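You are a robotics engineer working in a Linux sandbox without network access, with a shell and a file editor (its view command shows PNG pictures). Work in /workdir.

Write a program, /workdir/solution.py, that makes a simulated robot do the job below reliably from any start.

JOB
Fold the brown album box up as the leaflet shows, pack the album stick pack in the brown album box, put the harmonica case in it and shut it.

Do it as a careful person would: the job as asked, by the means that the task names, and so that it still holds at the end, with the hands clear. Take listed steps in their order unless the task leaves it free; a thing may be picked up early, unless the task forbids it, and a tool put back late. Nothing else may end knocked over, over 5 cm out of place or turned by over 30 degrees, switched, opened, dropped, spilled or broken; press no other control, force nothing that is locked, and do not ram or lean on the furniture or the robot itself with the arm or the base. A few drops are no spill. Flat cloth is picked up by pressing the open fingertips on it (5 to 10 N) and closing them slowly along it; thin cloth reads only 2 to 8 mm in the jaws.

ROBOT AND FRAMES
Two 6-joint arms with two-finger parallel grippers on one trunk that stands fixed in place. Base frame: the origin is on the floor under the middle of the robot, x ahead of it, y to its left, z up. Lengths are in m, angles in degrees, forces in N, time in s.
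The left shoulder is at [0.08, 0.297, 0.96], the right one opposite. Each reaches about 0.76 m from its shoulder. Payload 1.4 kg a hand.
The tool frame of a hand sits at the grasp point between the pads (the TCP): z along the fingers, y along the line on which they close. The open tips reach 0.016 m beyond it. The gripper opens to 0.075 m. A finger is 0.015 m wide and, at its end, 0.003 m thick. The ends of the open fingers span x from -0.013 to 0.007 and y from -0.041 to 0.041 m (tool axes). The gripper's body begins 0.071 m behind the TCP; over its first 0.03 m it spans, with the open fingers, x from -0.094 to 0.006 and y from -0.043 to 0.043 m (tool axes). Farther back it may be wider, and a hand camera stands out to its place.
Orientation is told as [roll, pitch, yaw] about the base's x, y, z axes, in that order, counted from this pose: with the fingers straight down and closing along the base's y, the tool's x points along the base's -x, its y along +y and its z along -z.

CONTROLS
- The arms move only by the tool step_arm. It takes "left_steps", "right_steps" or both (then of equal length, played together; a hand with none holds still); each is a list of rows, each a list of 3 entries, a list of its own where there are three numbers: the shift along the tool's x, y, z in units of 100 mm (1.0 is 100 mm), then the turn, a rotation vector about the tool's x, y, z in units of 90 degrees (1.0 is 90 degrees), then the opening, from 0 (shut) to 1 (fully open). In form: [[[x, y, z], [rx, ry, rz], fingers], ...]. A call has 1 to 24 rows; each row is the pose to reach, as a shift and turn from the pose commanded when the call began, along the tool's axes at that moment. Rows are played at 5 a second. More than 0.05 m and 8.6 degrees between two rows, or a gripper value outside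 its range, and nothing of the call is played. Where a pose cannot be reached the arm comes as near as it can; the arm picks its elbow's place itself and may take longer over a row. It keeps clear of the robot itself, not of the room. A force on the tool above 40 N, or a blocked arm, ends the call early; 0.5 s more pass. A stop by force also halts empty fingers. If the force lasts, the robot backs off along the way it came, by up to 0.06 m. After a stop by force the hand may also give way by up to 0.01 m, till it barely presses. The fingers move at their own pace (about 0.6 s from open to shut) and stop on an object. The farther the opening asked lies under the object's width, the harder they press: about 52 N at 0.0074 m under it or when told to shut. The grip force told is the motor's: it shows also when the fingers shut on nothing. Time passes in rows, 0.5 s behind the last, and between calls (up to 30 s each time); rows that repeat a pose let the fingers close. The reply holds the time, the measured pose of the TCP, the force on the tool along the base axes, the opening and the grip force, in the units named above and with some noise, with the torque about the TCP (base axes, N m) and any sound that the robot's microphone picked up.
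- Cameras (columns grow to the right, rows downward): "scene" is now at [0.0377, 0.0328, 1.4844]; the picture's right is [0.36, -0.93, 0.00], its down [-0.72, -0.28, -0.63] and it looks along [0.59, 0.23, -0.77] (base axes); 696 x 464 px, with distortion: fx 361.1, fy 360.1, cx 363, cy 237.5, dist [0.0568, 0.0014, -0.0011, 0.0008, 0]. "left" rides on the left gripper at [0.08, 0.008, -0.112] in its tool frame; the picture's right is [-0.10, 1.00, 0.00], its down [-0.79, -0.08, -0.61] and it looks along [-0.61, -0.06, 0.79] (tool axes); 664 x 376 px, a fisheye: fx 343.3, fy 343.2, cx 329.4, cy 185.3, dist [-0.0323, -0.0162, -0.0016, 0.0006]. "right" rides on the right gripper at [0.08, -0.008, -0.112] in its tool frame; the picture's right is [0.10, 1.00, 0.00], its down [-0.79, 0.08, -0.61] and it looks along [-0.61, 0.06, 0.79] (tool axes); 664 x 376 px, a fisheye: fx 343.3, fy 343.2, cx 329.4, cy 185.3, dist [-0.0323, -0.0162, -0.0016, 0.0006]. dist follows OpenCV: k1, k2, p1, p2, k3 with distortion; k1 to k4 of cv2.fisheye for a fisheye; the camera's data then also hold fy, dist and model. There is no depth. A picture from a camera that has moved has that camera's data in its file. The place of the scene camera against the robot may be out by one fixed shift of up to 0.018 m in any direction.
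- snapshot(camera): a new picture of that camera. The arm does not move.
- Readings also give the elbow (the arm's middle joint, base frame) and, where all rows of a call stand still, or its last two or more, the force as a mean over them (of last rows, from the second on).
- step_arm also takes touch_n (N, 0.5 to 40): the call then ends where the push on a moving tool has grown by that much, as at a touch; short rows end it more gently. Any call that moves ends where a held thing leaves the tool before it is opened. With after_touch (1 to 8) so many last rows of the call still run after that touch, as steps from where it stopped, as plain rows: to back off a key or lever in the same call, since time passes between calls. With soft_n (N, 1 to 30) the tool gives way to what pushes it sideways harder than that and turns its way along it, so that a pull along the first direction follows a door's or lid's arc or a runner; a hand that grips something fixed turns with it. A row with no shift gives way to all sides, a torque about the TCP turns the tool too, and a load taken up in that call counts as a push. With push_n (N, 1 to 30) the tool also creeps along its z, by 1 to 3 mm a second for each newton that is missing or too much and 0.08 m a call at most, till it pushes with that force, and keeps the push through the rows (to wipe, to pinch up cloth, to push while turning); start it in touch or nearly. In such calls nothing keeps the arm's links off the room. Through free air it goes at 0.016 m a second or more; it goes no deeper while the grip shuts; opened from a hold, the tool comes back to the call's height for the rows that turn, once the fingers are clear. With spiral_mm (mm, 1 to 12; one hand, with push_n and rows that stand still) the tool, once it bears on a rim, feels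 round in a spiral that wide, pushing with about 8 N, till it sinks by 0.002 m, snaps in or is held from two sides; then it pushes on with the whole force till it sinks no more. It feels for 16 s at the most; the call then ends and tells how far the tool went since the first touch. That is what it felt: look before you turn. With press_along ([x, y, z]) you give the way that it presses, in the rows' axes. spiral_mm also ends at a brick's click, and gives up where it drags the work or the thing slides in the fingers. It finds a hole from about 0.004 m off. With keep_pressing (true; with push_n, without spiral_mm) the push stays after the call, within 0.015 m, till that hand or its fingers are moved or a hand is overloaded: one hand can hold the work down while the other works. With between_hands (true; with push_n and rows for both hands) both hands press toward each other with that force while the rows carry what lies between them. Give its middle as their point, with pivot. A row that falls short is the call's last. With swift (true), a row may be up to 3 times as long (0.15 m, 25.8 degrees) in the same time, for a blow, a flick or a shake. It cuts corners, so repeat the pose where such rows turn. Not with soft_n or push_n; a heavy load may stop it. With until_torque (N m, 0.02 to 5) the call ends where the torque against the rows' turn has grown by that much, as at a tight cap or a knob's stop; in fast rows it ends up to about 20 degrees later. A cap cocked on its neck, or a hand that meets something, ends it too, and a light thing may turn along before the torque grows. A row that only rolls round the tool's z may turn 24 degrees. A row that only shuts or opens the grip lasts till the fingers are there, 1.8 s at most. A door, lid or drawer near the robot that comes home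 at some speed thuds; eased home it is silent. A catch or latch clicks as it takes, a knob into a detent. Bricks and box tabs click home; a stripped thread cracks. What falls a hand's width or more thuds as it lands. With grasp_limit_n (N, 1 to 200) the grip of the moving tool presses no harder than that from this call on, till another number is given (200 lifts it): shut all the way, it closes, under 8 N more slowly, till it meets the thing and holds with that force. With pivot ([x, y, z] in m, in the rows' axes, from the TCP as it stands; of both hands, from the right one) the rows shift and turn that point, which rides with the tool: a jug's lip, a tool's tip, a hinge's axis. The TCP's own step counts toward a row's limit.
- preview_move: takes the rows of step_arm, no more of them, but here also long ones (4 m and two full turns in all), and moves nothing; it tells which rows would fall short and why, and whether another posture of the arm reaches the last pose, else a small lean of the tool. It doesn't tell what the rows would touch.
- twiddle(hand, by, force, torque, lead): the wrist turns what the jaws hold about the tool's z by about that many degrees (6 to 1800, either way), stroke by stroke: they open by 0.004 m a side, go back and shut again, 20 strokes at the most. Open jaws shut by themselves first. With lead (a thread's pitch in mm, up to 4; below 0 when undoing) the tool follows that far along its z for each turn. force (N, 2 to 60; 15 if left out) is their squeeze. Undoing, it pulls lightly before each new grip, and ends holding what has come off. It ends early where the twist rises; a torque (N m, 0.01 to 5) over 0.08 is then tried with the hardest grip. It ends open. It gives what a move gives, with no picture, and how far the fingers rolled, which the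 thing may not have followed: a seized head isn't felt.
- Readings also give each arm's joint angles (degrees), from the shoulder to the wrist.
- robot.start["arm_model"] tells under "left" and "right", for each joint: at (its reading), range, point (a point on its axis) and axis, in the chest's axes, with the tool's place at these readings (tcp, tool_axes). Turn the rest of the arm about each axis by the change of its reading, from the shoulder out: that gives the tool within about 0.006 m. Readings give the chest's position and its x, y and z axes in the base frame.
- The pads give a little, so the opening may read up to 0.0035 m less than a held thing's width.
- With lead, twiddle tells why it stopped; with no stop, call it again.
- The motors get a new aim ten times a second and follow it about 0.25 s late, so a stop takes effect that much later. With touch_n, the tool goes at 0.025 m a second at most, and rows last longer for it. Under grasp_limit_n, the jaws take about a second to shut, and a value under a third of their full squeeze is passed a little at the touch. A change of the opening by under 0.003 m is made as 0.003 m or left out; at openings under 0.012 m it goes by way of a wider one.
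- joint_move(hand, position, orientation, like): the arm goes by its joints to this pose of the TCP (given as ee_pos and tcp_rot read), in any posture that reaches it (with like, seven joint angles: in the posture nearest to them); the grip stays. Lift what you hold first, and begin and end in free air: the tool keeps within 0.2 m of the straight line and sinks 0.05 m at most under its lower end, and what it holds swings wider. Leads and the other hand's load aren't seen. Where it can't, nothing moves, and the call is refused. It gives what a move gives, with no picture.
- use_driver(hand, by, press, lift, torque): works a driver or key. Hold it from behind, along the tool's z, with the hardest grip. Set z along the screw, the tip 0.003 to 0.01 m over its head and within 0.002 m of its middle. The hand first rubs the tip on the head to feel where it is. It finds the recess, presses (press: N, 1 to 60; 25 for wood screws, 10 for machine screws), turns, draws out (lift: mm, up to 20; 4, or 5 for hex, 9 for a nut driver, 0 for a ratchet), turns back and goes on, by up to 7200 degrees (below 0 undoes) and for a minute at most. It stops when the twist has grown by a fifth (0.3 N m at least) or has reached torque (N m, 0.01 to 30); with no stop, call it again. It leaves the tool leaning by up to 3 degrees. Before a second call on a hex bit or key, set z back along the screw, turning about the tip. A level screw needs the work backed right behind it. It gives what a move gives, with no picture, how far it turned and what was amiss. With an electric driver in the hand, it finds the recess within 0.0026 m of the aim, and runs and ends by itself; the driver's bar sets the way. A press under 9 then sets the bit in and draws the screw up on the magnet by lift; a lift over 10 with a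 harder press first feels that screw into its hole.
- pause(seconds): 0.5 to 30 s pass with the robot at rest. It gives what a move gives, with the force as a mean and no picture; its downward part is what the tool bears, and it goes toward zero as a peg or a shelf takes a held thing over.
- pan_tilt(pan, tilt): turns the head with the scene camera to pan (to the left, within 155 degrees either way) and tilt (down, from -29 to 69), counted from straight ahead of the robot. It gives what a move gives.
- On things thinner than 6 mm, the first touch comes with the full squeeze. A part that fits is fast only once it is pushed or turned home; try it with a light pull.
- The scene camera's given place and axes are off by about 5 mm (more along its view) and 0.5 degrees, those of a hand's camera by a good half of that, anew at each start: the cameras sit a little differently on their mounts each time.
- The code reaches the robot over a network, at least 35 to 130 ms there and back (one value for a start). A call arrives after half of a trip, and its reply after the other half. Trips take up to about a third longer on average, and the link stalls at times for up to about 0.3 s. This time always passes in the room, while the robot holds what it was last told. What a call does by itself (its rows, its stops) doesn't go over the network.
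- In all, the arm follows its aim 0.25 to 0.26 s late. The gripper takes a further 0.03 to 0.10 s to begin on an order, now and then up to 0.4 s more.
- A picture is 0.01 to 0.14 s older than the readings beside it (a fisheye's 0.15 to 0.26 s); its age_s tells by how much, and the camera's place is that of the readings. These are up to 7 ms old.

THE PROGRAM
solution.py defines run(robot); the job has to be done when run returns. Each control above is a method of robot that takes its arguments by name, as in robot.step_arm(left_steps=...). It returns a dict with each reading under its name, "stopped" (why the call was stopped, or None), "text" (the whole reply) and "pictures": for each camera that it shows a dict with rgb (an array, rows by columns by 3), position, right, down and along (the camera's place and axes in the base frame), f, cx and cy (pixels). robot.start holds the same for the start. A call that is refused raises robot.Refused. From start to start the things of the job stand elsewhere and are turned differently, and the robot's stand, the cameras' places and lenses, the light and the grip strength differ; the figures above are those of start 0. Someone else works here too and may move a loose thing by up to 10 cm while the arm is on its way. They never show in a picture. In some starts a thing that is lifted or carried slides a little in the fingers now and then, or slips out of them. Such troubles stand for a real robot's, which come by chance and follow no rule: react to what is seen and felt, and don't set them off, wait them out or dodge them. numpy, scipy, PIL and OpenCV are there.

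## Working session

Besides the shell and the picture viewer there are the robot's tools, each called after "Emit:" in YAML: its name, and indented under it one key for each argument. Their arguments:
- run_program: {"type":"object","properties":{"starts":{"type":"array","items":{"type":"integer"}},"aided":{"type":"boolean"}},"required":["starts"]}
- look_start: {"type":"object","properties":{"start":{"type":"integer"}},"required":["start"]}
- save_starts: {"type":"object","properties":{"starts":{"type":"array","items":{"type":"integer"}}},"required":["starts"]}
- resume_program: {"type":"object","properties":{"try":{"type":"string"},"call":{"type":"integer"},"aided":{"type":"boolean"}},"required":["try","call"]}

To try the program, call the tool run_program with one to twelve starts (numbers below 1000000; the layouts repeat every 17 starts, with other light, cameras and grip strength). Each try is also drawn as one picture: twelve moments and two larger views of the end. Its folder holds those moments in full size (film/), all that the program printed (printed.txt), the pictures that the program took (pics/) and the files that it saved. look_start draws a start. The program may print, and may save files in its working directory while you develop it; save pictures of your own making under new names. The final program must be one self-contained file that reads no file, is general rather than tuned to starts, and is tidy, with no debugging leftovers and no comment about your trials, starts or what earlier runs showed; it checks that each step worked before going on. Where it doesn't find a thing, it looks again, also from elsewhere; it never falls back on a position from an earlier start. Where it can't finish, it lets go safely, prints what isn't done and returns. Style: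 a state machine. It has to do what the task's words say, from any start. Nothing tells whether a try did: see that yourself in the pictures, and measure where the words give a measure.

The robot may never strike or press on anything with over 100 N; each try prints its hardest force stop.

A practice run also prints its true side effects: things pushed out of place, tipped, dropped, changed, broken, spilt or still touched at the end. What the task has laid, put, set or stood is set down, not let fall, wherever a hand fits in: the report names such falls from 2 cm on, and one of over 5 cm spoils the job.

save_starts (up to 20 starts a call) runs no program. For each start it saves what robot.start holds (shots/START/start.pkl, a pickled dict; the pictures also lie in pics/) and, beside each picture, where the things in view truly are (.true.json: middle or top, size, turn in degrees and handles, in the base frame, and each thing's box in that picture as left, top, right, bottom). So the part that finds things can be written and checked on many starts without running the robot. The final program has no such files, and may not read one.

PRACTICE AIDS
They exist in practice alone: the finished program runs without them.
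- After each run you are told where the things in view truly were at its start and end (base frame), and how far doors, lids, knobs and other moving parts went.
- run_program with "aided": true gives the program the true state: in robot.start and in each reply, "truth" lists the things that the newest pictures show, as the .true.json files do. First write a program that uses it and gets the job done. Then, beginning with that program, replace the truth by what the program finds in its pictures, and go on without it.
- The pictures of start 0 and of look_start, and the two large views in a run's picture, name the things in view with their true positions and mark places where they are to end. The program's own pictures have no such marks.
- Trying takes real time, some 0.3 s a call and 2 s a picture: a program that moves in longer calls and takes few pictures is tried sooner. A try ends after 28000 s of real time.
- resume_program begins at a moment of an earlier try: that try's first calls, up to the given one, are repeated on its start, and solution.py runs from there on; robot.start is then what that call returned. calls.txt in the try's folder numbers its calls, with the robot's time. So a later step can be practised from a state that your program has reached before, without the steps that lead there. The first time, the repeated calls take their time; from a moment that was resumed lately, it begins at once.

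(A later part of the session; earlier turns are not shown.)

```bash
cd /workdir/dev; cat ed.py; cp -r src src_bak_0630; cat > e1.py <<'EOF'
from ed import *
edit('10_geom.py', ('''def gravity_torque(hand, q):''', '''def limb_points(hand, p, R):
    """Points along the arm, from its upper part to the wrist, at many tool poses."""
    q = inverse(hand, p, R)[0][..., None]
    ahead, dip = EX * cos(q[..., 0, :]) + EY * sin(q[..., 0, :]), q[..., 1:4, :].sum(-2) - 90
    elbow = ROOT[hand] + ahead * (0.02 + UPPER * sin(q[..., 1, :])) + EZ * UPPER * cos(q[..., 1, :])
    wrist = p - 0.1663 * R[..., 2] - 0.044 * R[..., 0]
    knuckle = wrist - 0.074 * (ahead * cos(dip) - EZ * sin(dip))
    return np.stack([(ROOT[hand] + elbow) / 2, elbow, (elbow + knuckle) / 2, knuckle, wrist], -2)


def gravity_torque(hand, q):'''))
edit('30_est.py', ('''        if fit.merit > 0.62:
            self.x, self.cov = fit.x, fit.cov
        return fit.merit > 0.62''', '''        good = fit.merit > 0.68
        if good:
            self.x, self.cov = fit.x, fit.cov
        return good'''))
cut('40_arm.py', '    def play(self, plans, **options):', '    def move(self, ways', '''    def send(self, plans, **options):
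        """Sends as many planned commands as one call takes."""
        steps = {}
        for arm, rows in plans.items():
            p0, R0 = arm.command
            steps[arm.hand + "_steps"] = [[((p - p0) @ R0 * 10).tolist(), (rotvec(R0.T @ R) / 90).tolist(),
                                           float(np.clip(aim / FULL_OPEN, 0, 1))] for p, R, aim in rows[:24]]
        return self.call("step_arm", **steps, **options)

    def play(self, plans, **options):
        """Sends planned commands; tells whether all of them were played."""
        length, movers, whole = max(len(rows) for rows in plans.values()), list(plans), True
        plans = {arm: (rows + rows[-1:] * length)[:length] for arm, rows in plans.items()}
        for _ in range(length // 24 + 12):
            lead = max(row_count(arm.command, rows[0]) for arm, rows in plans.items())
            plans = {arm: between(arm.command, rows[0], lead) + rows[1:] for arm, rows in plans.items()}
            reply, length = self.send(plans, **options), max(len(rows) for rows in plans.values())
            stop = reply["stopped"] or ""
            cut_short = stop or "out of reach" in reply["text"]
            for arm in self.arms.values() if stop else ():      # a stop leaves the resting arm slack too
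                plans.setdefault(arm, [(*arm.command, arm.opening)] * length)
            for arm, rows in plans.items():
                arm.command, arm.opening = (arm.read() if cut_short else rows[:24][-1][:2]), rows[:24][-1][2]
            if cut_short and "held thing" not in stop:
                for arm in movers if whole else plans:
                    arm.goal, arm.load, arm.doubt = None, np.zeros(6), 1.0
                plans, whole = {arm: rows[:2] for arm, rows in plans.items() if whole and arm not in movers}, False
            else:
                done = int(re.search(r"row (\\d+)", stop).group(1)) - 1 if stop else 24
                plans = {arm: rows[done:] for arm, rows in plans.items() if rows[done:]}
            if not plans:
                return whole
        return False

''')
cut('40_arm.py', '    def view(self, name):', '        view = View(', '''    def view(self, name):
        """Takes a picture, once the arms have come to rest."""
        for _ in range(4):
            before = [arm.q for arm in self.arms.values()]
            picture = self.call("snapshot", camera=name)["pictures"][name]
            if abs(np.subtract(before, [arm.q for arm in self.arms.values()])).max() < 0.3:
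                break
            self.call("pause", seconds=0.5)
''')
edit('50_strokes.py',
 ('''        self.cost += abs(along) / 8 if crease.startswith("side") else 0''',
  '''        self.cost = min(0.8 * abs(lean) + crease.startswith("side") * abs(along) / 8, 19)'''),
 ('''        self.cost = abs(lean) / 5

''', '''        self.cost, self.hinge = abs(lean) / 5, HALF_Y

'''),
 ('np.array([0, HALF_Y, THICK / 2]), rot(-EX * pitch)', 'np.array([0, self.hinge, THICK / 2]), rot(-EX * pitch)'))
edit('55_strokes.py',
 ('''    @property
    def outline(self):
        return [self.pose(0, WIDE, 55), self.pose(0, press=14), self.pose(Roller.PITCH)]

    @property
    def duet(self):
        return [self.pose(Roller.PITCH)] * 2 + [self.pose(0, press=14)] * 3
''', '''    @property
    def outline(self):
        return [self.pose(0, WIDE, 55), self.pose(0, press=14), self.pose(self.pitch)]

    @property
    def duet(self):
        return [self.pose(self.pitch)] * 2 + [self.pose(0, press=14)] * 4

    @property
    def pitch(self):
        """The pitch that lifts the front crease by half the base's depth."""
        return np.arcsin(HALF_Y / (HALF_Y + self.hinge)) / RAD

    def front_crease(self, pitch):
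        return polar(HALF_Y + self.hinge, pitch) - (HALF_Y + self.hinge, 0)
'''),
 ('''    PITCH = 30
''', ''),
 ('''            self.station(*station) for station in (self.OVER[2], self.DOWN[1], self.DOWN[-1])]''',
  '''            self.station(*station) for station in (self.OVER[2], self.DOWN[1], self.DOWN[-1])] + [self.pinch(0)]'''),
 ('''        return [self.pose(press=22)]

    def pose(self, up=0''', '''        return self.outline

    def pose(self, up=0'''))
cut('55_strokes.py', '    @staticmethod\n    def crease_at', '    def roll(self, arm):', '''    @staticmethod
    def behind(front, slope, along):
        """The place behind the inner wall when the front wall and itself have these slopes."""
        return polar(48.9, front) + polar(6.5, front + 0.25 * (slope - front)) + polar(along, slope) + polar(3, slope - 90)

    def raise_wall(self, arm, holder, hold):
        """Gets behind the front while the other hand pitches the box, and stands it up as the box comes level."""
        rig, taken, crease = arm.rig, holder.here().at, hold.front_crease(hold.pitch)
        holder.glide(*[hold.pose(p, press=1) for p in np.linspace(0, hold.pitch, 6)], spin=25)
        start = crease + polar(107, hold.pitch - 2) - polar(30, 65)
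        middle, last = crease + self.behind(65, 70, 28), self.behind(78, 86, 30)
        arm.glide(self.tip(start + (45, 50), -35), self.tip(start + (16, 0), -35))
        for pose in (self.tip((start + middle) / 2 + 5, -35, inward=0.2), self.tip(middle, -30, inward=0.4),
                     self.tip(crease + last, -20, inward=0.7)):
            rig.follow({arm: pose}, 0.008, speed=0.04)
        pitches = np.linspace(hold.pitch, 0, 16)[1:]
        rig.move({arm: [self.tip(hold.front_crease(p) + last, -20, inward=1) for p in pitches],
                  holder: [hold.pose(p, press=1) for p in pitches]}, speed=0.2)
        holder.glide(hold.pose(0, press=14))
        self.origin = self.origin + (holder.here().at - taken) * (1, 1, 0)

''')
edit('55_strokes.py',
 ('''        self.reach, self.proud = 48, 0      # where''', '''        self.low = Straddle(frames, "back", 0, flip, flip * min(flip * lean, 5))        # keeps its body off the table
        self.reach, self.proud = 48, 0      # where'''),
 ('''    def tip(self, place, tilt, gap=0, **loads):
        return self.pose(place, -gap / 2 - 3, tilt, gap, **loads)

    def under''', '''    def tip(self, place, tilt, gap=0, **loads):
        return (self.low if place[1] < 35 else self).pose(place, -gap / 2 - 3, tilt, gap, **loads)

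    def under'''))
cut('55_strokes.py', '    def lift(self, arm, slope):', '    def settle(self, arm):', '''    def lift(self, arm, slope):
        """Gets under the end of the lid, lifts it and slides down to its root; yields whether each move went."""
        if slope < 12:
            yield arm.glide(self.tip((232, 12), -50))
            yield arm.glide(self.tip((228, 3), -50, press=2), self.tip((195, 3), -50, press=1, inward=1.5), speed=0.02)
            yield arm.rig.follow({arm: self.tip((192, 12), -50, inward=1.5)}, 0.008, speed=0.03)
            arm.lead = np.zeros(3)
        else:
            yield arm.glide(self.under(240, slope - 10), self.under(190, slope - 10))
        yield arm.glide(*[self.under(191, angle, 1.2) for angle in np.linspace(max(slope, 10), 54, 5)], speed=0.06)
        yield arm.glide(self.under(62, 25))

    def sweep(self, arm, back, lid):
        """Stands the back wall up before it bends the lid, as else the wings would run into the ears."""
        if back + lid <= 62:
            yield from self.lift(arm, back + 0.75 * lid)
        lid = max(lid, 8)
        for angles in ((30, 45, 60), (75, 90)):
            yield arm.glide(*[self.behind(angle, lid, 12, 3.5) for angle in angles], speed=0.04)
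        for fold, along, force in ((12, 75, 2), (24, 75, 3.5), (36, 68, 3.5), (46, 62, 3.5)):
            if fold > lid:
                yield arm.rig.follow({arm: self.behind(90, fold, along, force)}, 0.012)
        for gap in (0, WIDE):
            yield arm.glide(self.tip((-43, 93), -33, gap, inward=3, press=2), speed=0.04, dwell=gap > 0)

''')
edit('40_arm.py', ('''        self.move({arm: [goal] for arm, goal in goals.items()}, **{"speed": 0.05, **options})
        for arm, goal in goals.items():
            arm.catch_up(goal, limit)
''', '''        went = self.move({arm: [goal] for arm, goal in goals.items()}, **{"speed": 0.05, **options})
        for arm, goal in goals.items():
            arm.catch_up(goal, limit)
        return went
'''))
edit('60_plan.py',
 ('''class Site:''', '''def placed(poses, boxes):
    """The places and axes of the tool at these poses, when they are turned and shifted by each of `boxes`."""
    p = turned(np.array([pose.tcp for pose in poses]), boxes[:, 2]) + boxes[:, None] * (0.001, 0.001, 0)
    return p, np.swapaxes(turned(np.array([pose.R.T for pose in poses]), boxes[:, 2]), -1, -2)


class Site:'''),
 ('''        """The least room that an arm has at these poses, when they are turned and shifted by each of `boxes`."""
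        boxes = np.array(boxes, float)
        shift, least = boxes[:, None] * (0.001, 0.001, 0), self.AMPLE
        for pose in poses:
            sent = [pose.tcp, pose.tcp + pose.push / 250] if np.linalg.norm(pose.push) > 5 else [pose.tcp]
            p = turned(np.array(sent), boxes[:, 2]) + shift
            R = np.swapaxes(turned(pose.R.T, boxes[:, 2]), 1, 2)[:, None].repeat(len(sent), 1)
            middles, radii = hand_balls(p, R, pose.width)
            clear = self.clearance(middles[:, 0]) - radii
''', '''        """The least room that an arm has at these poses, with the box at each of these places."""
        boxes, least = np.array(boxes, float), self.AMPLE
        for pose in poses:
            sent = [pose, pose.but(at=pose.at + pose.push / 250)] if np.linalg.norm(pose.push) > 5 else [pose]
            p, R = placed(sent, boxes)
            middles, radii = hand_balls(p, R, pose.width)
            clear = self.clearance(middles[:, 0]) - radii
            clear[:, 4:] = np.minimum(clear[:, 4:], (middles[:, 0, 4:, 2] - TABLE - radii[4:]) * 2)
'''),
 ('{"side L": 88, "side R": 88}', '{"side L": 85, "side R": 85}'),
 ('''    def best(self, site, boxes):''', '''    def shun(self, arm, way):
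        """Makes a way that did not work less likely to be chosen again."""
        stroke = self.strokes[(arm.hand, way), ]
        stroke.cost, self.chart = min(stroke.cost + 8, 19), None

    def best(self, site, boxes):'''),
 ('''        gaps = [self.gaps(*([[balls(pose) for pose in stroke.duet[-count:]] for stroke in role.strokes.values()]
                            for role in self.roles)) for balls in (self.hand, self.wrist)]
''', '''        self.poses = {cast: stroke.duet[-count:] for role in self.roles for cast, stroke in role.strokes.items()}
        gaps = [self.gaps(*([[balls(pose) for pose in self.poses[cast]] for cast in role.strokes] for role in self.roles))
                for balls in (self.hand, self.wrist)]
'''),
 ('''        first, second = (role.ratings(site, boxes) for role in self.roles)
        return {a + b: np.minimum(np.minimum(first[a], second[b]), room) + (first[a] + second[b]).clip(0) / 40
                for (a, b), room in self.room.items() if room > 5}
''', '''        boxes, rated = np.array(boxes, float), {}
        first, second = (role.ratings(site, boxes) for role in self.roles)
        for (a, b), room in self.room.items():
            if room > 5:
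                rating = np.minimum(np.minimum(first[a], second[b]), room)
                fit = rating > 0
                if fit.any():
                    rating[fit] = np.minimum(rating[fit], self.elbow_room(a, b, boxes[fit]))
                rated[a + b] = rating + (first[a] + second[b]).clip(0) * (rating > 0) / 40
        return rated

    def elbow_room(self, first, second, boxes):
        """How far the two arms keep from each other in these casts, with the box at each of these places."""
        a, b = (limb_points(cast[0][0], *placed(self.poses[cast], boxes)) for cast in (first, second))
        return np.linalg.norm(a[:, :, :, None] - b[:, :, None], axis=-1).min((1, 2, 3)) * 1000 - 110
'''))
edit('65_bench.py',
 ('''class Bench:''', '''class Setback(Exception):
    """A step has to be begun anew."""


class Bench:'''),
 ('''        self.watcher = None     # the arm''', '''        self.locked = ()        # the creases that can move no more
        self.watcher = None     # the arm'''),
 ('''        if np.linalg.norm(arm.here().at - pose.at) > 0.04:
            self.travel(arm, pose)
''', '''        return np.linalg.norm(arm.here().at - pose.at) < 0.04 or self.travel(arm, pose)

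    def park_both(self):
        """Parks the hands; one that finds the other in its way goes again."""
        for arm in [arm for arm in self.arms.values() if not self.park(arm)]:
            self.park(arm)
'''),
 ('''            if hand not in hands:
                self.park(arm)
''', '''            if hand not in hands and not self.park(arm):
                self.park_both()
'''),
 ('''            self.belief.loosen(self.belief.slot(crease), 1.5 if abs(angle) > 3 else 0.2)
''', '''            if crease not in self.locked:
                self.belief.loosen(self.belief.slot(crease), 1.5 if abs(angle) > 3 else 0.2)
'''),
 ('''            route, promised = self.route_for(steps) if rating < 7 and self.walls() else (None, -1)
''', '''            if rating < 7 and self.loose and not tried:
                self.spot_items(self.loose, self.rig.view("scene"))
            route, promised = self.route_for(steps) if rating < 7 and self.walls() else (None, -1)
'''))
cut('65_bench.py', '    def look(self, arm, pose):', '    def get_ready(', '''    def look(self, arm, pose):
        """Measures the card with a hand's camera at this pose; where that fails, from higher up and with the head's."""
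        if self.watcher is arm and np.linalg.norm(arm.here().tcp - pose.tcp) < 0.025 \\
                and np.linalg.norm(rotvec(arm.here().R.T @ pose.R)) < 12:
            return
        self.belief.loosen(self.belief.part["box"], (1, 1, 0.3))
        before = self.belief.box
        for up, span, turn in ((0, 0.03, 4), (0.05, 0.06, 12)):
            self.travel(arm, pose.but(at=pose.at + EZ * up))
            if self.glance(arm, span, turn):
                if np.linalg.norm((self.belief.box - before) * (1, 1, 3)) > 35:
                    raise Setback
                return
        self.park_both()
        self.belief.loosen(self.belief.part["box"], (15, 15, 6))
        if not any(locate(self.belief, view, self.unsure, 0.15, 40) for view in self.head_views()):
            raise Trouble("the box is not found as it should be")
        self.unsure = {}
        raise Setback

    def head_views(self):
        """Pictures of the table by the head's camera, each from another direction."""
        for pan, tilt in ((20, 52), (0, 48), (38, 56), (-12, 45)):
            self.rig.call("pan_tilt", pan=pan, tilt=tilt)
            self.rig.call("pause", seconds=0.5)
            yield self.rig.view("scene")

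    def spot_items(self, items, view):
        """Measures items in a picture; tells whether all of them were in it."""
        return all([item.find(view, self.belief.camera(view)[0], self.site.table) for item in items])

''')
EOF
python3 e1.py; grep -n "def edit" -A12 ed.py | head -5; cat src/20_card.py | sed -n 1,50p
```

```text
def edit(p,*pairs):
    p='/workdir/dev/src/'+p if p[0].isdigit() else p; s=open(p).read()
    for a,b in pairs:
        assert s.count(a)==1,(p,a[:60],s.count(a))
        s=s.replace(a,b)
    open(p,'w').write(s)
def cut(p,start,end,new):
    p='/workdir/dev/src/'+p if p[0].isdigit() else p; s=open(p).read(); a=s.index(start); b=s.index(end,a) if end else len(s); open(p,'w').write(s[:a]+new+s[b:])
1:def edit(p,*pairs):
2-    p='/workdir/dev/src/'+p if p[0].isdigit() else p; s=open(p).read()
3-    for a,b in pairs:
4-        assert s.count(a)==1,(p,a[:60],s.count(a))
5-        s=s.replace(a,b)


# ---------------------------------------------------------------- the card

THICK = 3.0
HALF_X, HALF_Y, WALL = 96.6, 81.7, 49.0
SIDES = (("L", -1), ("R", 1))


def cut_pattern():
    """Each panel's parent, a point of its crease, its way out from there and its outline, flat, in mm."""
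    def band(x0, y0, x1, y1):
        return [(-x0, y0), (x0, y0), (x1, y1), (-x1, y1)]

    panels = {
        "base": (None, None, None, band(HALF_X, -HALF_Y, HALF_X, HALF_Y)),
        "front": ("base", (0, -HALF_Y), (0, -1), band(98, -HALF_Y, 98, -132)),
        "top": ("front", (0, -130.6), (0, -1), band(95, -130.6, 95, -137.1)),
        "inner": ("top", (0, -137.1), (0, -1), band(93.9, -137.1, 91.5, -186.1)),
        "back": ("base", (0, HALF_Y), (0, 1), band(HALF_X, HALF_Y, HALF_X, 131.8)),
        "lid": ("back", (0, 130.6), (0, 1), band(93.8, 130.6, 93.8, 285)),
        "flap": ("lid", (0, 283.7), (0, 1), band(88.7, 283.7, 76.5, 327)),
    }
    halves = {
        "tab": ("inner", (0, -186.1), (0, -1), [(37, -186.1), (72, -186.1), (72, -189), (37, -189)]),
        "side": ("base", (HALF_X, 0), (1, 0), [(HALF_X, -78.3), (145.8, -78.3), (145.8, 78.3), (HALF_X, 78.3)]),
        "front ear": ("side", (121, -78.3), (0, -1),
                      [(99, -78.3), (144.2, -78.3), (144.2, -118.5), (134, -139.2), (99, -139.2)]),
        "back ear": ("side", (121, 78.3), (0, 1), [(99, 78.3), (144.2, 78.3), (144.2, 115), (134.4, 135), (99, 135)]),
        "wing": ("lid", (92, 207), (1, 0), [(92, 136.3), (102, 139.4), (111.6, 146.3), (122.8, 160.6),
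                                            (134.2, 182), (134.2, 262), (92, 278.9)]),
    }
    for tag, s in SIDES:
        for name, (parent, crease, out, outline) in halves.items():
            panels[f"{name} {tag}"] = (f"side {tag}" if parent == "side" else parent, (s * crease[0], crease[1]),
                                       (s * out[0], out[1]), [(s * x, y) for x, y in outline])
    return panels


PANELS = cut_pattern()
NAMES = list(PANELS)
CREASES = [name for name in NAMES[1:] if not name.startswith("tab")]


class Card:
    """The blank as hinged slabs, with sample points along their edges."""

    def __init__(self, step=4.0):
        self.planes, rows = [], []
        for i, name in enumerate(NAMES):
```

```bash
cd /workdir/dev; cat > e1.py <<'EOF'
from ed import *
edit('55_strokes.py', ('place[1] < 35 else', 'place[1] < 20 else'))
edit('70_job.py',
 ('''EARS = ("front ear L", "front ear R", "back ear L", "back ear R")
''', '''EARS = ("front ear L", "front ear R", "back ear L", "back ear R")
LOCKED = {"front": 89.4, "top": 85, "inner": 94, "side L": 89.3, "side R": 89.3, "front ear L": 89.6, "front ear R": 89.6}
'''),
 ('"find the blank and the items", 4', '"find the blank and the items", 1'),
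 ('"fold the sides up", 18', '"fold the sides up", 28'),
 ('"turn the ears in", 14', '"turn the ears in", 20'),
 ('and lock it", 4', 'and lock it", 6'),
 ('"pack the items", 12', '"pack the items", 16'),
 ('''wings and flap", 18''', '''wings and flap", 28'''),
 ('"bring the lid over", 3', '"bring the lid over", 5'),
 ('lid shut", 6', 'lid shut", 10'),
 ('stays shut", 3', 'stays shut", 6'),
 ('''        if angle >= 42:
            self.goals[crease] = min(goal + np.clip(1.6 * (88 - self.angle(crease)), 4, 12), 172)
''', '''        if angle >= 42:
            self.goals[crease] = min(goal + np.clip(1.6 * (88 - self.angle(crease)), 4, 12), 172)
        if angle < 65 and self.angle(crease) < angle + 2:
            self.steps[crease].shun(arm, way)
'''),
 ('''crease.startswith("back") and self.angle("front") < 45 and''', '''crease.startswith("back") and not self.locked and'''),
 ('''        return "front" if self.angle("front") < 45 else "pack"''', '''        return "pack" if self.locked else "front"'''),
 ('''        lid.sweep(closer, *start)
''', '''        misses = 0
        for went in lid.sweep(closer, *start):
            misses += not went
            if misses > 2 or (abs(arm.here().at - taken) > (0.025, 0.025, 0.012)).any():
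                raise Setback
'''),
 ('''            lid.leave(closer)
            self.let_go()
            return "check"
        arm.glide(tucker.hold(press=2)''', '''            lid.leave(closer)
            raise Setback
        arm.glide(tucker.hold(press=2)'''),
)
cut('70_job.py', '    def survey(self, attempt):', '    def map_table(self):', '''    def survey(self, attempt):
        self.park_both()
        belief, chart = self.belief, Chart(WORKSPACE, 0.75, 0.005)
        blank = Chart((0, 0), 0.37, 0.005).fill(CARD.slabs(CARD.frames((0, 0, 0), {})), 0.02)
        for view in self.head_views():
            footing, _ = chart.search(chart.warp(belief.camera(view)[0], view.card), blank, 180)
            belief.reset(belief.part["box"], [*footing.place[:2] * 1000, footing.turn], (30, 30, 5))
            x, cov, share = belief.fit_card(view, belief.x, (5, 3, 3))
            if share > 0.55:
                belief.x, belief.cov, self.overview = x, cov, view
                if self.map_table():
                    return "calibrate"
        raise Trouble("the blank, the items and the leaflet are not all to be seen")

''')
cut('70_job.py', '''        for name in (arm.hand, "scene"):''', '    # -- folding', '''        if self.spot_items([item], self.rig.view(arm.hand)):
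            turn = wrap(item.footing.turn - before.turn, 180)
            item.footing = Footing(item.footing.place, before.turn + turn)
            return np.linalg.norm(item.footing.place - before.place) < 0.02 and abs(turn) < 12
        self.park_both()
        if not any(self.spot_items([item], view) for view in self.head_views()):
            raise Trouble(f"the {item.name} is not to be seen")
        return False

''')
cut('70_job.py', '''        hold.take(holder)''', '    # -- packing', '''        hold.hinge = np.clip(max(78.3 + 56.7 * cos(self.angle(ear)) for ear in EARS[2:]), HALF_Y, 131)  # ears prop it up
        hold.take(holder)
        planned = roller.origin
        roller.raise_wall(arm, holder, hold)
        roller.roll(arm)
        roller.clamp(arm)
        hold.origin = holder.here().at - (hold.pose(0).at - hold.origin)
        hold.leave(holder)
        self.belief.reset(self.belief.part["box"], self.belief.box + (roller.origin - planned) * (1000, 1000, 0), (5, 5, 3))
        self.belief.x = self.belief.bent(self.belief.x, LOCKED)
        presser = Presser(self.belief.frames(), *self.steps["front"].sequel(self.site, self.belief.box, ("right", way)))
        self.travel(holder, presser.pose(45))
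        roller.lock(arm, holder, presser)
        self.park(holder)
        self.travel(arm, roller.vantage())
        self.tell_apart(arm, [dict(front=front, top=roll, inner=roll, back=(0, 8, 20)) for front, roll in (
            ((80, 89, 92), (83, 90, 96)), ((40, 70, 90), (30, 65, 90)), ((0, 20, 60), (0, 5, 40)))])
        if self.angle("front") < 84:
            self.rig.clicks = 0
            return "ears" if self.angle("front") < 30 else "front"
        if self.rig.clicks < 2 and attempt < 2:
            return "front"
        self.locked = list(LOCKED)
        self.belief.reset([self.belief.slot(crease) for crease in LOCKED], list(LOCKED.values()), 0.05)
        return "ears"

''')
cut('70_job.py', '''            if not self.is_shut(self.rig.view(arm.hand)''', 'def run(robot)', '''            if not self.is_shut(arm, ((88, 60, 55),)):
                return "tuck"
        lid.leave(closer)
        self.let_go()
        return "check"

    def is_shut(self, arm, other_ways):
        """Whether the lid is down, rather than standing in one of these other ways."""
        self.tell_apart(arm, [dict(back=(back - 12, back, min(back + 12, 91)), lid=(lid - 15, lid, lid + 15),
                                   flap=(15, flap, 95)) for back, lid, flap in ((89, 85, 87), *other_ways)])
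        return sum(self.lid_angles()[:2]) > 172

    def check(self, attempt):
        self.rig.call("pause", seconds=10)
        sprung = ((89, 55, 55), (62, 52, 55), (40, 60, 55), (50, 20, 55), (25, 15, 55), (5, 15, 55))
        return "done" if self.is_shut(None, sprung) else "lid"

    def work(self, state="survey"):
        entered = dict.fromkeys(self.STATES, 0)
        try:
            while state != "done":
                if entered[state] == self.STATES[state][1]:
                    raise Trouble("it did not come right in several tries")
                entered[state] += 1
                try:
                    state = getattr(self, state)(entered[state] - 1)
                except Setback:
                    self.let_go()
                    state = "check" if state in ("lid", "tuck") else state
            print("The box is folded, packed and shut.")
        except (Trouble, self.rig.robot.Refused) as trouble:
            left = [task for task, _ in list(self.STATES.values())[list(self.STATES).index(state):]]
            print(f"Stopped, as {trouble}. Not done: {'; '.join(left)}.")
            self.let_go()


''')
edit('65_bench.py',
 ('''    def call_on(self, *hands):''', '''    def let_go(self):
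        """Opens both hands where they are, and takes them back, up and away."""
        for arm in self.arms.values():
            here, arm.lead = arm.here(), np.zeros(3)
            loose, back = here.but(width=min(here.width + 0.02, FULL_OPEN)), here.at - here.R[:, 2] * 0.04
            if here.at[2] < TABLE + 0.09:
                arm.glide(loose, dwell=3, grasp_limit_n=200)
                arm.glide(loose.but(at=back), loose.but(at=(*back[:2], max(back[2], TABLE + 0.1))))
        self.park_both()

    def call_on(self, *hands):'''),
 ('''    def head_views(self):''', '''    def tell_apart(self, arm, guesses):
        """Finds which of several guesses at the creases is right, with a hand's camera if one is given and will do."""
        self.touched()
        self.unsure = {}
        if arm and best_guess(self.belief, self.rig.view(arm.hand), guesses, 0.04, 6):
            return
        if not any(best_guess(self.belief, view, guesses, *search)
                   for view in self.head_views() for search in ((0.03, 4), (0.14, 32))):
            raise Trouble("the box is not found as it should be")

    def head_views(self):'''))
edit('dbg.py', ("        except Trouble as t: P('TROUBLE', t); raise", "        except Trouble as t: P('TROUBLE', t); raise\n        except Setback: P('SETBACK', [f.name for f in traceback.extract_tb(sys.exc_info()[2])]); raise"),
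 ("job.planner = Planner(job.site, job.belief.box);", "job.planner = Planner(job.site, job.belief.box); vars(job).setdefault('locked', list(LOCKED) if job.angle('front') > 80 else ());"),
 ("('call', 'play', 'move',", "('call', 'send', 'play', 'move',"))
EOF
python3 e1.py; ./mk.sh; cat ck.py; cat mk.sh; ls; ls /workdir /workdir/tries 2>/dev/null | tail -8
```

```text
import sys; sys.path.insert(0,'/workdir/dev')
from lib import *
import glob
def load(path):
    t,p,b=pickle.load(open(path,'rb'))
    class Loader(pickle.Unpickler):
        def persistent_load(self,k): return None if k in('ROBOT','REPLY','NONE') else globals()[k]
    old=Loader(io.BytesIO(zlib.decompress(b))).load()[0]
    job=Job.__new__(Job); i=Bench.__init__; Bench.__init__=lambda *a:None; job.__init__(None); Bench.__init__=i
    vars(job).update({k:v for k,v in vars(old).items() if k!='steps'}); job.planner=Planner(job.site,job.belief.box); return job
#!/bin/bash
# mk.sh [extra files]: library + dbg + extras -> solution.py and dev/lib.py
cd /workdir/dev; cat src/[1-7]*.py dbg.py > lib.py; cat lib.py "$@" > ../solution.py; python3 -m py_compile ../solution.py; rm -rf ../__pycache__
base0.py
base1.py
cal1.py
cal2.py
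cal3.py
ck.py
dbg.py
e1.py
e2.py
e3.py
e4.py
e5.py
e6.py
ed.py
embed.py
f1.py
f1t.py
f2.py
f3.py
fing.py
fl
geo.py
iv.py
last
lay.py
lg
lib.py
maps.py
mk.sh
mock.py
mockall.sh
mont.py
o.py
old
p1.py
pinch.py
r1.py
r2.py
r3.py
r4.py
r5.py
scans
src
src_bak_0630
st.py
t.py
t_col.py
t_col2.py
t_col3.py
t_col4.py
t_item.py
t_scan.py
tools.py
tv.py
vis.py
vv.py
x1.py
x2.py
xp.py
/workdir:
dev
pics
runs
shots
solution.py
start0
```

```bash
cd /workdir/dev; sed -i 's/if here.at\[2\] < TABLE + 0.09:/if here.at[2] < TABLE + 0.13:/' src/65_bench.py; ./mk.sh; ls ../runs | tail -8; cat > t.py <<'EOF'
from ck import *
import glob
for r in ('073_start2/ck0201','073_start4/ck0192','073_start13/ck0417'):
    job=load(glob.glob('../runs/'+r+'.bin')[0])
    for step in ('front','lid','side L','wing L','flap'):
        t=time.process_time(); c=job.planner.chart(job.steps[step]); t1=time.process_time()
        print(r,step,len(c),'>7:',(c>7).sum(),'>15:',(c>15).sum(),'max %.0f'%c.max(),'cpu %.1f'%(t1-t), job.steps[step].best(job.site,[job.belief.box]),'%.1f'%(time.process_time()-t1))
EOF
OMP_NUM_THREADS=1 python3 t.py
```

```text
073_start10
073_start13
073_start2
073_start4
073_start6
073_start9
074_start0
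075_start6
073_start2/ck0201 front 991 >7: 41 >15: 0 max 11 cpu 2.2 (np.float64(-20.282090685296993), (('left', ('side R', 28, 1, 0)), ('right', (0, -1, 25)))) 0.4
073_start2/ck0201 lid 991 >7: 30 >15: 19 max 21 cpu 0.6 (np.float64(-48.31978514955465), (('left', (1, 5)), ('right', (-1, -20)))) 0.1
073_start2/ck0201 side L 991 >7: 470 >15: 302 max 25 cpu 0.7 (np.float64(20.481569960435376), (('left', ('side L', 0, -1, 0)),)) 0.1
073_start2/ck0201 wing L 991 >7: 151 >15: 105 max 25 cpu 0.2 (np.float64(-44.57187894861583), (('left', ('wing L', 15, -1, -20)),)) 0.0
073_start2/ck0201 flap 991 >7: 165 >15: 43 max 25 cpu 0.2 (np.float64(0.07901168215201232), (('left', ('flap', 0, 1, 20)),)) 0.0
073_start4/ck0192 front 917 >7: 51 >15: 0 max 14 cpu 2.2 (np.float64(2.187946721500654), (('left', ('side R', 48, -1, 10)), ('right', (0, -1, 25)))) 0.3
073_start4/ck0192 lid 917 >7: 36 >15: 19 max 21 cpu 0.5 (np.float64(-57.71355380166815), (('left', (-1, 15)), ('right', (1, -20)))) 0.1
073_start4/ck0192 side L 917 >7: 417 >15: 281 max 25 cpu 0.6 (np.float64(-20.0919236448478), (('left', ('side L', -25, -1, -20)),)) 0.1
073_start4/ck0192 wing L 917 >7: 142 >15: 114 max 25 cpu 0.2 (np.float64(-81.10126119354517), (('left', ('wing L', 15, -1, 0)),)) 0.0
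073_start4/ck0192 flap 917 >7: 166 >15: 43 max 25 cpu 0.2 (np.float64(-17.66920325403995), (('left', ('flap', 0, 1, 20)),)) 0.0
073_start13/ck0417 front 1313 >7: 70 >15: 0 max 13 cpu 2.7 (np.float64(-50.170965542176035), (('left', ('side L', 48, 1, 20)), ('right', (35, -1, 25)))) 0.3
073_start13/ck0417 lid 1313 >7: 34 >15: 23 max 23 cpu 0.7 (np.float64(-2.065733326123864), (('left', (1, 15)), ('right', (-1, 20)))) 0.1
073_start13/ck0417 side L 1313 >7: 646 >15: 467 max 25 cpu 0.8 (np.float64(-7.872636710102188), (('left', ('side L', 25, -1, 0)),)) 0.1
073_start13/ck0417 wing L 1313 >7: 239 >15: 164 max 25 cpu 0.3 (np.float64(0.7579487252271311), (('left', ('wing L', 15, -1, -20)),)) 0.0
073_start13/ck0417 flap 1313 >7: 345 >15: 155 max 25 cpu 0.3 (np.float64(25.0), (('left', ('flap', 0, 1, 0)),)) 0.0
```

```bash
cd /workdir/dev; cat > t.py <<'EOF'
from ck import *
import glob
for r in ('073_start2/ck0201','073_start13/ck0417'):
    job=load(glob.glob('../runs/'+r+'.bin')[0]); B=job.planner.boxes
    for name,duet in (('pitch',job.steps['front'].duets[0]),('press',job.steps['front'].duets[1]),('lid',job.steps['lid'])):
        c=job.planner.chart(duet); print(r,name,'>7:',(c>7).sum(),'>15:',(c>15).sum(),'max %.0f'%c.max())
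        keep=Duet.elbow_room; Duet.elbow_room=lambda s,a,b,x: np.full(len(x),99.); duet.chart=None; c2=job.planner.chart(duet); Duet.elbow_room=keep; print('   no elbow >7:',(c2>7).sum(),'>15:',(c2>15).sum(),'max %.0f'%c2.max())
    c=job.planner.chart(job.steps['front'])
    for i in np.argsort(-c)[:6]:
        rt,(a,b)=job.steps['front'].best(job.site,[B[i]]); s=job.steps['front'].sequel(job.site,B[i],b); d0,d1=job.steps['front'].duets
        print(B[i],'%.0f'%rt,a[1],b[1],s,'rooms',[ '%.0f'%job.site.room(h,d.roles[k].strokes[((h,w),)].outline,[B[i]])[0] for d,k,h,w in ((d0,0,'left',a[1]),(d0,1,'right',b[1]),(d1,0,'left',s))],'gap %.0f %.0f'%(d0.room[(a,),(b,)],d1.room[(('left',s),),(b,)]),'elbow',d0.elbow_room((a,),(b,),B[i:i+1]),d1.elbow_room((('left',s),),(b,),B[i:i+1]))
EOF
OMP_NUM_THREADS=1 python3 t.py
```

```text
073_start2/ck0201 pitch >7: 296 >15: 252 max 23
   no elbow >7: 296 >15: 252 max 23
073_start2/ck0201 press >7: 40 >15: 0 max 11
   no elbow >7: 40 >15: 0 max 11
073_start2/ck0201 lid >7: 30 >15: 19 max 21
   no elbow >7: 30 >15: 19 max 21
[340.  220.   45.6] 11 ('side R', 28, -1, 0) (35, -1, 25) (75, -1, 15) rooms ['25', '25', '11'] gap 18 38 elbow [65.6] [77.8]
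[340.  200.   45.6] 11 ('side R', 28, -1, 0) (35, -1, 25) (75, -1, 15) rooms ['25', '25', '11'] gap 18 38 elbow [65.6] [81.]
[340.  180.   45.6] 11 ('side R', 48, -1, 10) (35, -1, 20) (75, -1, 15) rooms ['25', '25', '10'] gap 25 24 elbow [74.7] [63.2]
[320.  160.   33.6] 10 ('side R', 48, -1, 10) (35, -1, 20) (75, -1, 15) rooms ['25', '25', '10'] gap 25 24 elbow [74.7] [55.9]
[340.  160.   45.6] 10 ('side R', 48, -1, 10) (35, -1, 20) (75, -1, 15) rooms ['25', '25', '9'] gap 25 24 elbow [74.7] [66.1]
[320.  140.   33.6] 10 ('side R', 28, -1, 0) (35, -1, 25) (75, -1, 5) rooms ['25', '25', '18'] gap 18 9 elbow [65.6] [58.9]
073_start13/ck0417 pitch >7: 196 >15: 171 max 21
   no elbow >7: 196 >15: 171 max 21
073_start13/ck0417 press >7: 69 >15: 0 max 13
   no elbow >7: 69 >15: 0 max 13
073_start13/ck0417 lid >7: 34 >15: 23 max 23
   no elbow >7: 34 >15: 23 max 23
[320.  240.   37.5] 13 ('side R', 28, -1, 0) (35, -1, 25) (75, -1, 15) rooms ['25', '25', '13'] gap 18 38 elbow [65.6] [70.3]
[320.  260.   37.5] 13 ('side R', 28, -1, 0) (35, -1, 25) (75, -1, 15) rooms ['25', '23', '13'] gap 18 38 elbow [65.6] [67.3]
[320.  220.   37.5] 13 ('side R', 48, -1, 10) (35, -1, 20) (75, -1, 15) rooms ['25', '25', '13'] gap 25 24 elbow [74.7] [53.1]
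[320.  200.   37.5] 13 ('side R', 48, -1, 10) (35, -1, 20) (75, -1, 15) rooms ['25', '25', '12'] gap 25 24 elbow [74.7] [55.9]
[320.  260.   31.5] 12 ('side R', 28, -1, 0) (35, -1, 25) (75, -1, 15) rooms ['25', '20', '12'] gap 18 38 elbow [65.6] [60.5]
[320.  240.   31.5] 12 ('side R', 48, -1, 5) (35, -1, 20) (75, -1, 15) rooms ['25', '23', '12'] gap 16 24 elbow [65.7] [43.7]
```

```bash
cd /workdir/dev; cat > t.py <<'EOF'
from ck import *
import glob
job=load(glob.glob('../runs/073_start2/ck0201.bin')[0]); B=job.planner.boxes
d=job.steps['front'].duets[1]; P_,R_=d.roles
ra=P_.ratings(job.site,B); rb=R_.ratings(job.site,B)
print('presser', {k[0][1]:int((v>12).sum()) for k,v in ra.items()})
print('roller', {k[0][1]:int((v>12).sum()) for k,v in rb.items() if (v>12).sum()>20})
for rw in ((0,-1,25),(35,-1,25),(35,-1,15),(-35,-1,25),(0,1,25)):
  r=R_.strokes[(('right',rw),)]
  for x in (75,-75):
   for lean in (5,25,45):
    p=P_.strokes[(('left',(x,-1,lean)),)]
    print(rw,x,lean,[ '%.0f/%.0f'%tuple(d.gaps([[f(a)]],[[f(b)]])[0,0] for f in (d.hand,d.wrist)) for a in (p.pose(60),p.pose(press=22)) for b in (r.duet[-2],r.duet[-1])], int(((ra[(('left',(x,-1,lean)),)]>10)&(rb[(('right',rw),)]>10)).sum()))
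EOF
OMP_NUM_THREADS=1 python3 t.py; for r in 073 072 064; do grep -h "ROOM.*'side [LR]', [24]8" ../runs/${r}_*/log.txt; done
```

```text
presser {(-75, 1, 5): 0, (-75, 1, 15): 0, (-75, 1, 25): 0, (-75, 1, 35): 0, (-75, 1, 45): 0, (-75, -1, 5): 130, (-75, -1, 15): 115, (-75, -1, 25): 92, (-75, -1, 35): 63, (-75, -1, 45): 31, (75, 1, 5): 0, (75, 1, 15): 0, (75, 1, 25): 0, (75, 1, 35): 0, (75, 1, 45): 0, (75, -1, 5): 52, (75, -1, 15): 1, (75, -1, 25): 0, (75, -1, 35): 0, (75, -1, 45): 0}
roller {(0, -1, 0): 54, (0, -1, 5): 83, (0, -1, 10): 118, (0, -1, 15): 152, (0, -1, 20): 197, (0, -1, 25): 235, (35, -1, -5): 27, (35, -1, 0): 67, (35, -1, 5): 96, (35, -1, 10): 127, (35, -1, 15): 170, (35, -1, 20): 209, (35, -1, 25): 260, (-35, -1, 5): 38, (-35, -1, 10): 76, (-35, -1, 15): 110, (-35, -1, 20): 145, (-35, -1, 25): 186}
(0, -1, 25) 75 5 ['16/7', '17/-1', '-14/-19', '-9/-25'] 33
(0, -1, 25) 75 25 ['22/39', '20/33', '19/31', '22/26'] 0
(0, -1, 25) 75 45 ['24/66', '23/62', '44/64', '42/62'] 0
(0, -1, 25) -75 5 ['-39/-43', '-39/-56', '-29/-76', '-36/-87'] 97
(0, -1, 25) -75 25 ['-8/-20', '-9/-30', '-14/-23', '-12/-29'] 71
(0, -1, 25) -75 45 ['8/3', '10/-4', '-12/32', '-14/30'] 28
(35, -1, 25) 75 5 ['48/38', '49/31', '17/13', '20/9'] 29
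(35, -1, 25) 75 25 ['54/71', '53/66', '53/63', '55/59'] 0
(35, -1, 25) 75 45 ['57/100', '56/96', '79/97', '77/95'] 0
(35, -1, 25) -75 5 ['-47/-57', '-47/-73', '-35/-96', '-43/-111'] 86
(35, -1, 25) -75 25 ['-38/-46', '-38/-58', '-27/-54', '-33/-61'] 79
(35, -1, 25) -75 45 ['-11/-28', '-12/-36', '-37/0', '-40/-2'] 35
(35, -1, 15) 75 5 ['21/7', '20/-1', '-0/-18', '4/-23'] 24
(35, -1, 15) 75 25 ['33/39', '32/33', '34/41', '36/38'] 0
(35, -1, 15) 75 45 ['35/67', '34/63', '62/76', '59/74'] 0
(35, -1, 15) -75 5 ['-42/-45', '-42/-59', '-27/-77', '-34/-88'] 79
(35, -1, 15) -75 25 ['-11/-22', '-11/-32', '-34/-25', '-35/-30'] 65
(35, -1, 15) -75 45 ['-1/1', '1/-5', '-27/31', '-32/29'] 24
(-35, -1, 25) 75 5 ['-13/-21', '-13/-31', '-33/-50', '-25/-58'] 34
(-35, -1, 25) 75 25 ['-5/7', '-8/-0', '-13/-1', '-8/-7'] 0
(-35, -1, 25) 75 45 ['-3/33', '-6/28', '12/32', '8/29'] 0
(-35, -1, 25) -75 5 ['-16/-19', '-11/-29', '-4/-48', '-13/-56'] 87
(-35, -1, 25) -75 25 ['-18/9', '-13/2', '-5/9', '-14/5'] 56
(-35, -1, 25) -75 45 ['-20/35', '-16/30', '-1/61', '-10/61'] 19
(0, 1, 25) 75 5 ['9/91', '11/85', '-16/60', '-19/55'] 0
(0, 1, 25) 75 25 ['35/123', '32/117', '20/106', '18/101'] 0
(0, 1, 25) 75 45 ['37/148', '34/144', '56/136', '54/133'] 0
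(0, 1, 25) -75 5 ['-19/-26', '-19/-40', '-58/-83', '-67/-99'] 0
(0, 1, 25) -75 25 ['-27/-38', '-28/-53', '-53/-83', '-58/-97'] 0
(0, 1, 25) -75 45 ['-26/-45', '-30/-59', '-47/-47', '-54/-53'] 0
ROOM [('l', 'side R', 48, -1, 0), ('r', 35, -1, 25)] '12') [378.4 217.6  25.1]
ROOM [('l', 'side R', 48, -1, 0), ('r', 35, -1, 25)] '14') [357.8 179.5  18.9]
ROOM [('l', 'side L', 28, -1, 20), ('r', -35, -1, 15)] '8') [375.1  56.8  21.6]
ROOM [('l', 'side R', 48, -1, 0), ('r', 35, -1, 25)] '15') [320.4 121.2  33.6]
ROOM [('l', 'side R', 48, -1, 0), ('r', 35, -1, 25)] '15') [357.  200.3  24.4]
ROOM [('l', 'side R', 48, -1, 0), ('r', 35, -1, 25)] '11') [361.4 160.3  17. ]
```

```bash
cd /workdir/dev; cat > e1.py <<'EOF'
from ed import *
edit('55_strokes.py', ('WAYS = ((-75, 75), (1, -1), range(5, 50, 10))', 'WAYS = ((-75, 75), (-110, -90, -70), range(5, 50, 10))'),
 ('def __init__(self, frames, x, flip, lean):\n        self.at', 'def __init__(self, frames, x, heading, lean):\n        self.at'),
 ('@ facing(90 * flip)\n        self.cost = lean / 15', '@ facing(heading)\n        self.cost = lean / 15 + abs(heading + 90) / 7'))
EOF
python3 e1.py; ./mk.sh; cat > t.py <<'EOF'
from ck import *
import glob
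for r in ('073_start2/ck0201','073_start13/ck0417'):
    job=load(glob.glob('../runs/'+r+'.bin')[0]); B=job.planner.boxes
    c=job.planner.chart(job.steps['front']); print(r,'>7:',(c>7).sum(),'>15:',(c>15).sum(),'max %.0f'%c.max())
    d=job.steps['front'].duets[1]; P_,R_=d.roles
    print('presser', {k[0][1]:int((v>12).sum()) for k,v in P_.ratings(job.site,B).items()})
    for i in np.argsort(-c)[:30:6]:
        rt,(a,b)=job.steps['front'].best(job.site,[B[i]]); s=job.steps['front'].sequel(job.site,B[i],b); print(B[i],'%.0f'%rt,a[1],b[1],s)
EOF
OMP_NUM_THREADS=1 python3 t.py
```

```text
073_start2/ck0201 >7: 43 >15: 7 max 18
presser {(-75, -110, 5): 120, (-75, -110, 15): 115, (-75, -110, 25): 98, (-75, -110, 35): 55, (-75, -110, 45): 30, (-75, -90, 5): 130, (-75, -90, 15): 115, (-75, -90, 25): 92, (-75, -90, 35): 63, (-75, -90, 45): 31, (-75, -70, 5): 105, (-75, -70, 15): 87, (-75, -70, 25): 66, (-75, -70, 35): 42, (-75, -70, 45): 17, (75, -110, 5): 52, (75, -110, 15): 1, (75, -110, 25): 0, (75, -110, 35): 0, (75, -110, 45): 0, (75, -90, 5): 52, (75, -90, 15): 1, (75, -90, 25): 0, (75, -90, 35): 0, (75, -90, 45): 0, (75, -70, 5): 31, (75, -70, 15): 0, (75, -70, 25): 0, (75, -70, 35): 0, (75, -70, 45): 0}
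[340.  220.   45.6] 18 ('side R', 28, -1, 0) (35, -1, 25) (75, -70, 5)
[340.  180.   39.6] 16 ('side R', 28, -1, 0) (35, -1, 25) (75, -70, 5)
[340.  120.   45.6] 13 ('side R', 28, -1, 0) (35, -1, 25) (75, -70, 5)
[340.  120.   39.6] 12 ('side R', 28, -1, 0) (35, -1, 25) (75, -70, 5)
[320.   80.   33.6] 10 ('side R', 28, -1, 0) (35, -1, 25) (75, -70, 5)
073_start13/ck0417 >7: 77 >15: 21 max 18
presser {(-75, -110, 5): 330, (-75, -110, 15): 336, (-75, -110, 25): 319, (-75, -110, 35): 296, (-75, -110, 45): 264, (-75, -90, 5): 340, (-75, -90, 15): 339, (-75, -90, 25): 315, (-75, -90, 35): 290, (-75, -90, 45): 247, (-75, -70, 5): 308, (-75, -70, 15): 298, (-75, -70, 25): 280, (-75, -70, 35): 253, (-75, -70, 45): 226, (75, -110, 5): 146, (75, -110, 15): 21, (75, -110, 25): 5, (75, -110, 35): 2, (75, -110, 45): 0, (75, -90, 5): 150, (75, -90, 15): 31, (75, -90, 25): 6, (75, -90, 35): 3, (75, -90, 45): 1, (75, -70, 5): 101, (75, -70, 15): 13, (75, -70, 25): 4, (75, -70, 35): 3, (75, -70, 45): 0}
[320.  240.   37.5] 18 ('side R', 28, -1, 0) (35, -1, 25) (75, -70, 5)
[340.  240.   31.5] 18 ('side R', 28, -1, 0) (35, -1, 25) (75, -70, 5)
[340.  200.   37.5] 17 ('side R', 28, -1, 0) (35, -1, 25) (75, -70, 5)
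[340.  160.   43.5] 16 ('side R', 28, -1, 0) (35, -1, 25) (75, -70, 5)
[360.  240.   31.5] 14 ('side R', 28, -1, 0) (35, -1, 25) (75, -70, 5)
```

```bash
cd /workdir/dev; sed -i 's/WAYS = ((-75, 75), (-110, -90, -70), range(5, 50, 10))/WAYS = ((-75, 75), (-90, -70), range(5, 50, 10))/' src/55_strokes.py; ./mk.sh; python3 -m pyflakes lib.py 2>/dev/null | head; cat mock.py | head -60
```

```text
"""Kinematic stand-in for the robot, with the card's strokes taken as done: python3 mock.py START [START...]"""
import sys,os,pickle,runpy,json,time,numpy as np,cv2
from scipy.spatial.transform import Rotation
sys.path.insert(0,'/workdir/dev')
from lay import truth,truepose
class Refused(Exception): pass
class Robot:
    Refused=Refused
    def __init__(s,n,G):
        s.G=G; s.n=n; s.scan=pickle.load(open(f'/workdir/dev/scans/{n}.pkl','rb')); st=s.st=s.scan['start']
        s.cmd={h:(np.array(st[h+'_ee_pos']),G['from_rpy'](st[h+'_tcp_rot'])) for h in('left','right')}; s.w={h:0.075 for h in s.cmd}; s.t=0; s.calls=0
        s.start={'time':0,'text':'','stopped':None,**st}; s.start.pop('truth',0); s.bad=0; s.hold=0
    def reply(s):
        s.calls+=1; r=dict(stopped=None,text='',time=s.t,pictures={})
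        for h,(p,R) in s.cmd.items(): r.update({h+'_ee_pos':p.tolist(),h+'_tcp_rot':Rotation.from_matrix(R@s.G['DOWN']).as_euler('xyz',degrees=True).tolist(),h+'_gripper_width':s.w[h],h+'_grip_force':0})
        return r
    def step_arm(s,left_steps=None,right_steps=None,**k):
        for h,rows in(('left',left_steps),('right',right_steps)):
            if not rows: continue
            json.dumps(rows); assert 1<=len(rows)<=24; p0,R0=s.cmd[h]; a,A=p0,R0; worst=(0,)
            for d,v,g in rows:
                p,R=p0+R0@np.array(d)/10,R0@s.G['rot'](np.array(v)*90); assert 0<=g<=1 and np.linalg.norm(p-a)<=0.05 and np.linalg.norm(s.G['rotvec'](A.T@R))<=8.6; a,A=p,R
                m=s.G['joint_room'](h,p,R)
                if m+2<worst[0]: worst=(m,s.G['inverse'](h,p,R)[0].round())
            if worst[0]: s.bad+=1; s.G['P']('MOCK: out of reach',s.calls+1,h,*worst)
            s.cmd[h]=(p,R); s.w[h]=g*0.075
        s.t+=0.6+0.2*len(left_steps or right_steps); return s.reply()
    def pause(s,seconds): s.t+=seconds+.6; return s.reply()
    def pan_tilt(s,pan,tilt): s.t+=1; return s.reply()
    def snapshot(s,camera):
        return dict(s.reply(),pictures={camera:s.scan['views'][0][0] if camera=='scene' else s.st['pictures'][camera]})
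def patch(G,r):
    def locate(b,v,unsure=None,**k): return True
    G['locate']=lambda *a,**k: True; G['Belief'].fit_fingers=lambda *a: True; G['OPT']['save']=False
    view=G['Rig'].view; G['Rig'].view=lambda s,n: view(s,n) if n=='scene' else s.call('snapshot',camera=n)
    def sight(s,item,arm,pose): s.travel(arm,pose); return True
    G['Job'].sight=sight; G['Packer'].holds=lambda *a: True
    touched=G['Bench'].touched
    def t(s,**u):
        touched(s,**u)
        if 'front' in u: s.front_done=1
        for k,v in u.items():
            if k[:4] in ('wing','side') and v[1]==75: s.belief.reset(s.belief.slot(k),90 if k[0]=='w' else 86,1)
    G['Bench'].touched=t
    leave=G['Roller'].lock
    def l(s,arm,*a): leave(s,arm,*a); arm.rig.clicks=2
    G['Roller'].lock=l
    if os.environ.get('FAST'): G['Rig'].play=lambda s,plans,**o: fast(s,plans,G,r)
if __name__=='__main__':
    for n in sys.argv[1:]:
        d=f'/tmp/mock/{n}'; os.makedirs(d,exist_ok=True); os.chdir(d); os.system('rm -f *; cp /workdir/solution.py .'); t0=time.time()
        G=runpy.run_path('solution.py'); G=G['run'].__globals__; r=Robot(int(n),G); patch(G,r); G['run'](r); print('mock',n,'time',round(r.t),'calls',r.calls,'oor',r.bad,'cpu',round(time.time()-t0))
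```

```bash
cd /workdir/dev; cat > e1.py <<'EOF'
from ed import *
edit('/workdir/dev/mock.py', ("    touched=G['Bench'].touched\n", """    def guess(b,v,guesses,*a):
        b.x=b.bent(b.x,{k:g[1] for k,g in guesses[0].items()}); return True
    G['best_guess']=guess; G['Bench'].spot_items=lambda *a: True
    touched=G['Bench'].touched
"""))
EOF
python3 e1.py; export OMP_NUM_THREADS=1; (timeout 500 python3 mock.py 4 > /tmp/m4.txt 2>&1 &  timeout 500 python3 mock.py 2 > /tmp/m2.txt 2>&1; wait); tail -n 5 /tmp/m4.txt /tmp/m2.txt; grep -hE "==|ROOM|PLACE|MOCK|SETB|TROUB|Error|File" /tmp/mock/4/log.txt | cut -c1-130 | tail -32
```

```text
==> /tmp/m4.txt <==
The box is folded, packed and shut.
mock 4 time 795 calls 422 oor 0 cpu 24

==> /tmp/m2.txt <==
The box is folded, packed and shut.
mock 2 time 811 calls 435 oor 0 cpu 24
PLACE [280.  120.   17.3] -> [320.  140.   35.3] 5 -44 cpu 0
== front 0 call 155 t=304 
PLACE [280.  120.   17.3] -> [320.  140.   35.3] 5 17 cpu 0
ROOM [('l', 'side R', 28, -1, 0), ('r', 35, -1, 25)] '17') [320.  140.   35.3]
== ears 4 call 221 t=408 
PLACE [315.1 126.1  35.3] -> [420.   60.   41.3] 8 19 cpu 0
ROOM [('r', 'back ear L', -1, 30)] '19') [420.   60.   41.3]
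== ears 5 call 244 t=461 
== pack 0 call 244 t=461 
ROOM [('r', 'album stick pack', 180, -15)] '23') [420.   60.   41.3]
== pack 1 call 258 t=485 
== fetch 0 call 258 t=485 
== pack 2 call 265 t=504 
ROOM [('l', 'harmonica case', 180, 30)] '23') [420.   60.   41.3]
== pack 3 call 280 t=532 
== wings 0 call 280 t=532 
ROOM [('l', 'wing R', -15, 1, 0)] '18') [420.   60.   41.3]
== wings 1 call 292 t=550 
PLACE [420.   60.   41.3] -> [500.  -60.   23.3] 9 19 cpu 0
ROOM [('l', 'wing L', 15, -1, 10)] '19') [500.  -60.   23.3]
== wings 2 call 316 t=594 
ROOM [('l', 'flap', 0, 1, -10)] '14') [500.  -60.   23.3]
== wings 3 call 328 t=613 
ROOM [('l', 'wing L', 15, -1, 10)] '19') [500.  -60.   23.3]
== wings 4 call 341 t=641 
PLACE [500.  -60.   23.3] -> [480.  -60.   29.3] 3 11 cpu 0
ROOM [('l', 'wing R', -15, 1, -20)] '11') [480.  -60.   29.3]
== wings 5 call 365 t=692 
== lid 0 call 365 t=692 
ROOM [('l', 1, 10), ('r', -1, 25)] '9') [480.  -60.   29.3]
== tuck 0 call 391 t=736 
== check 0 call 418 t=782 
```

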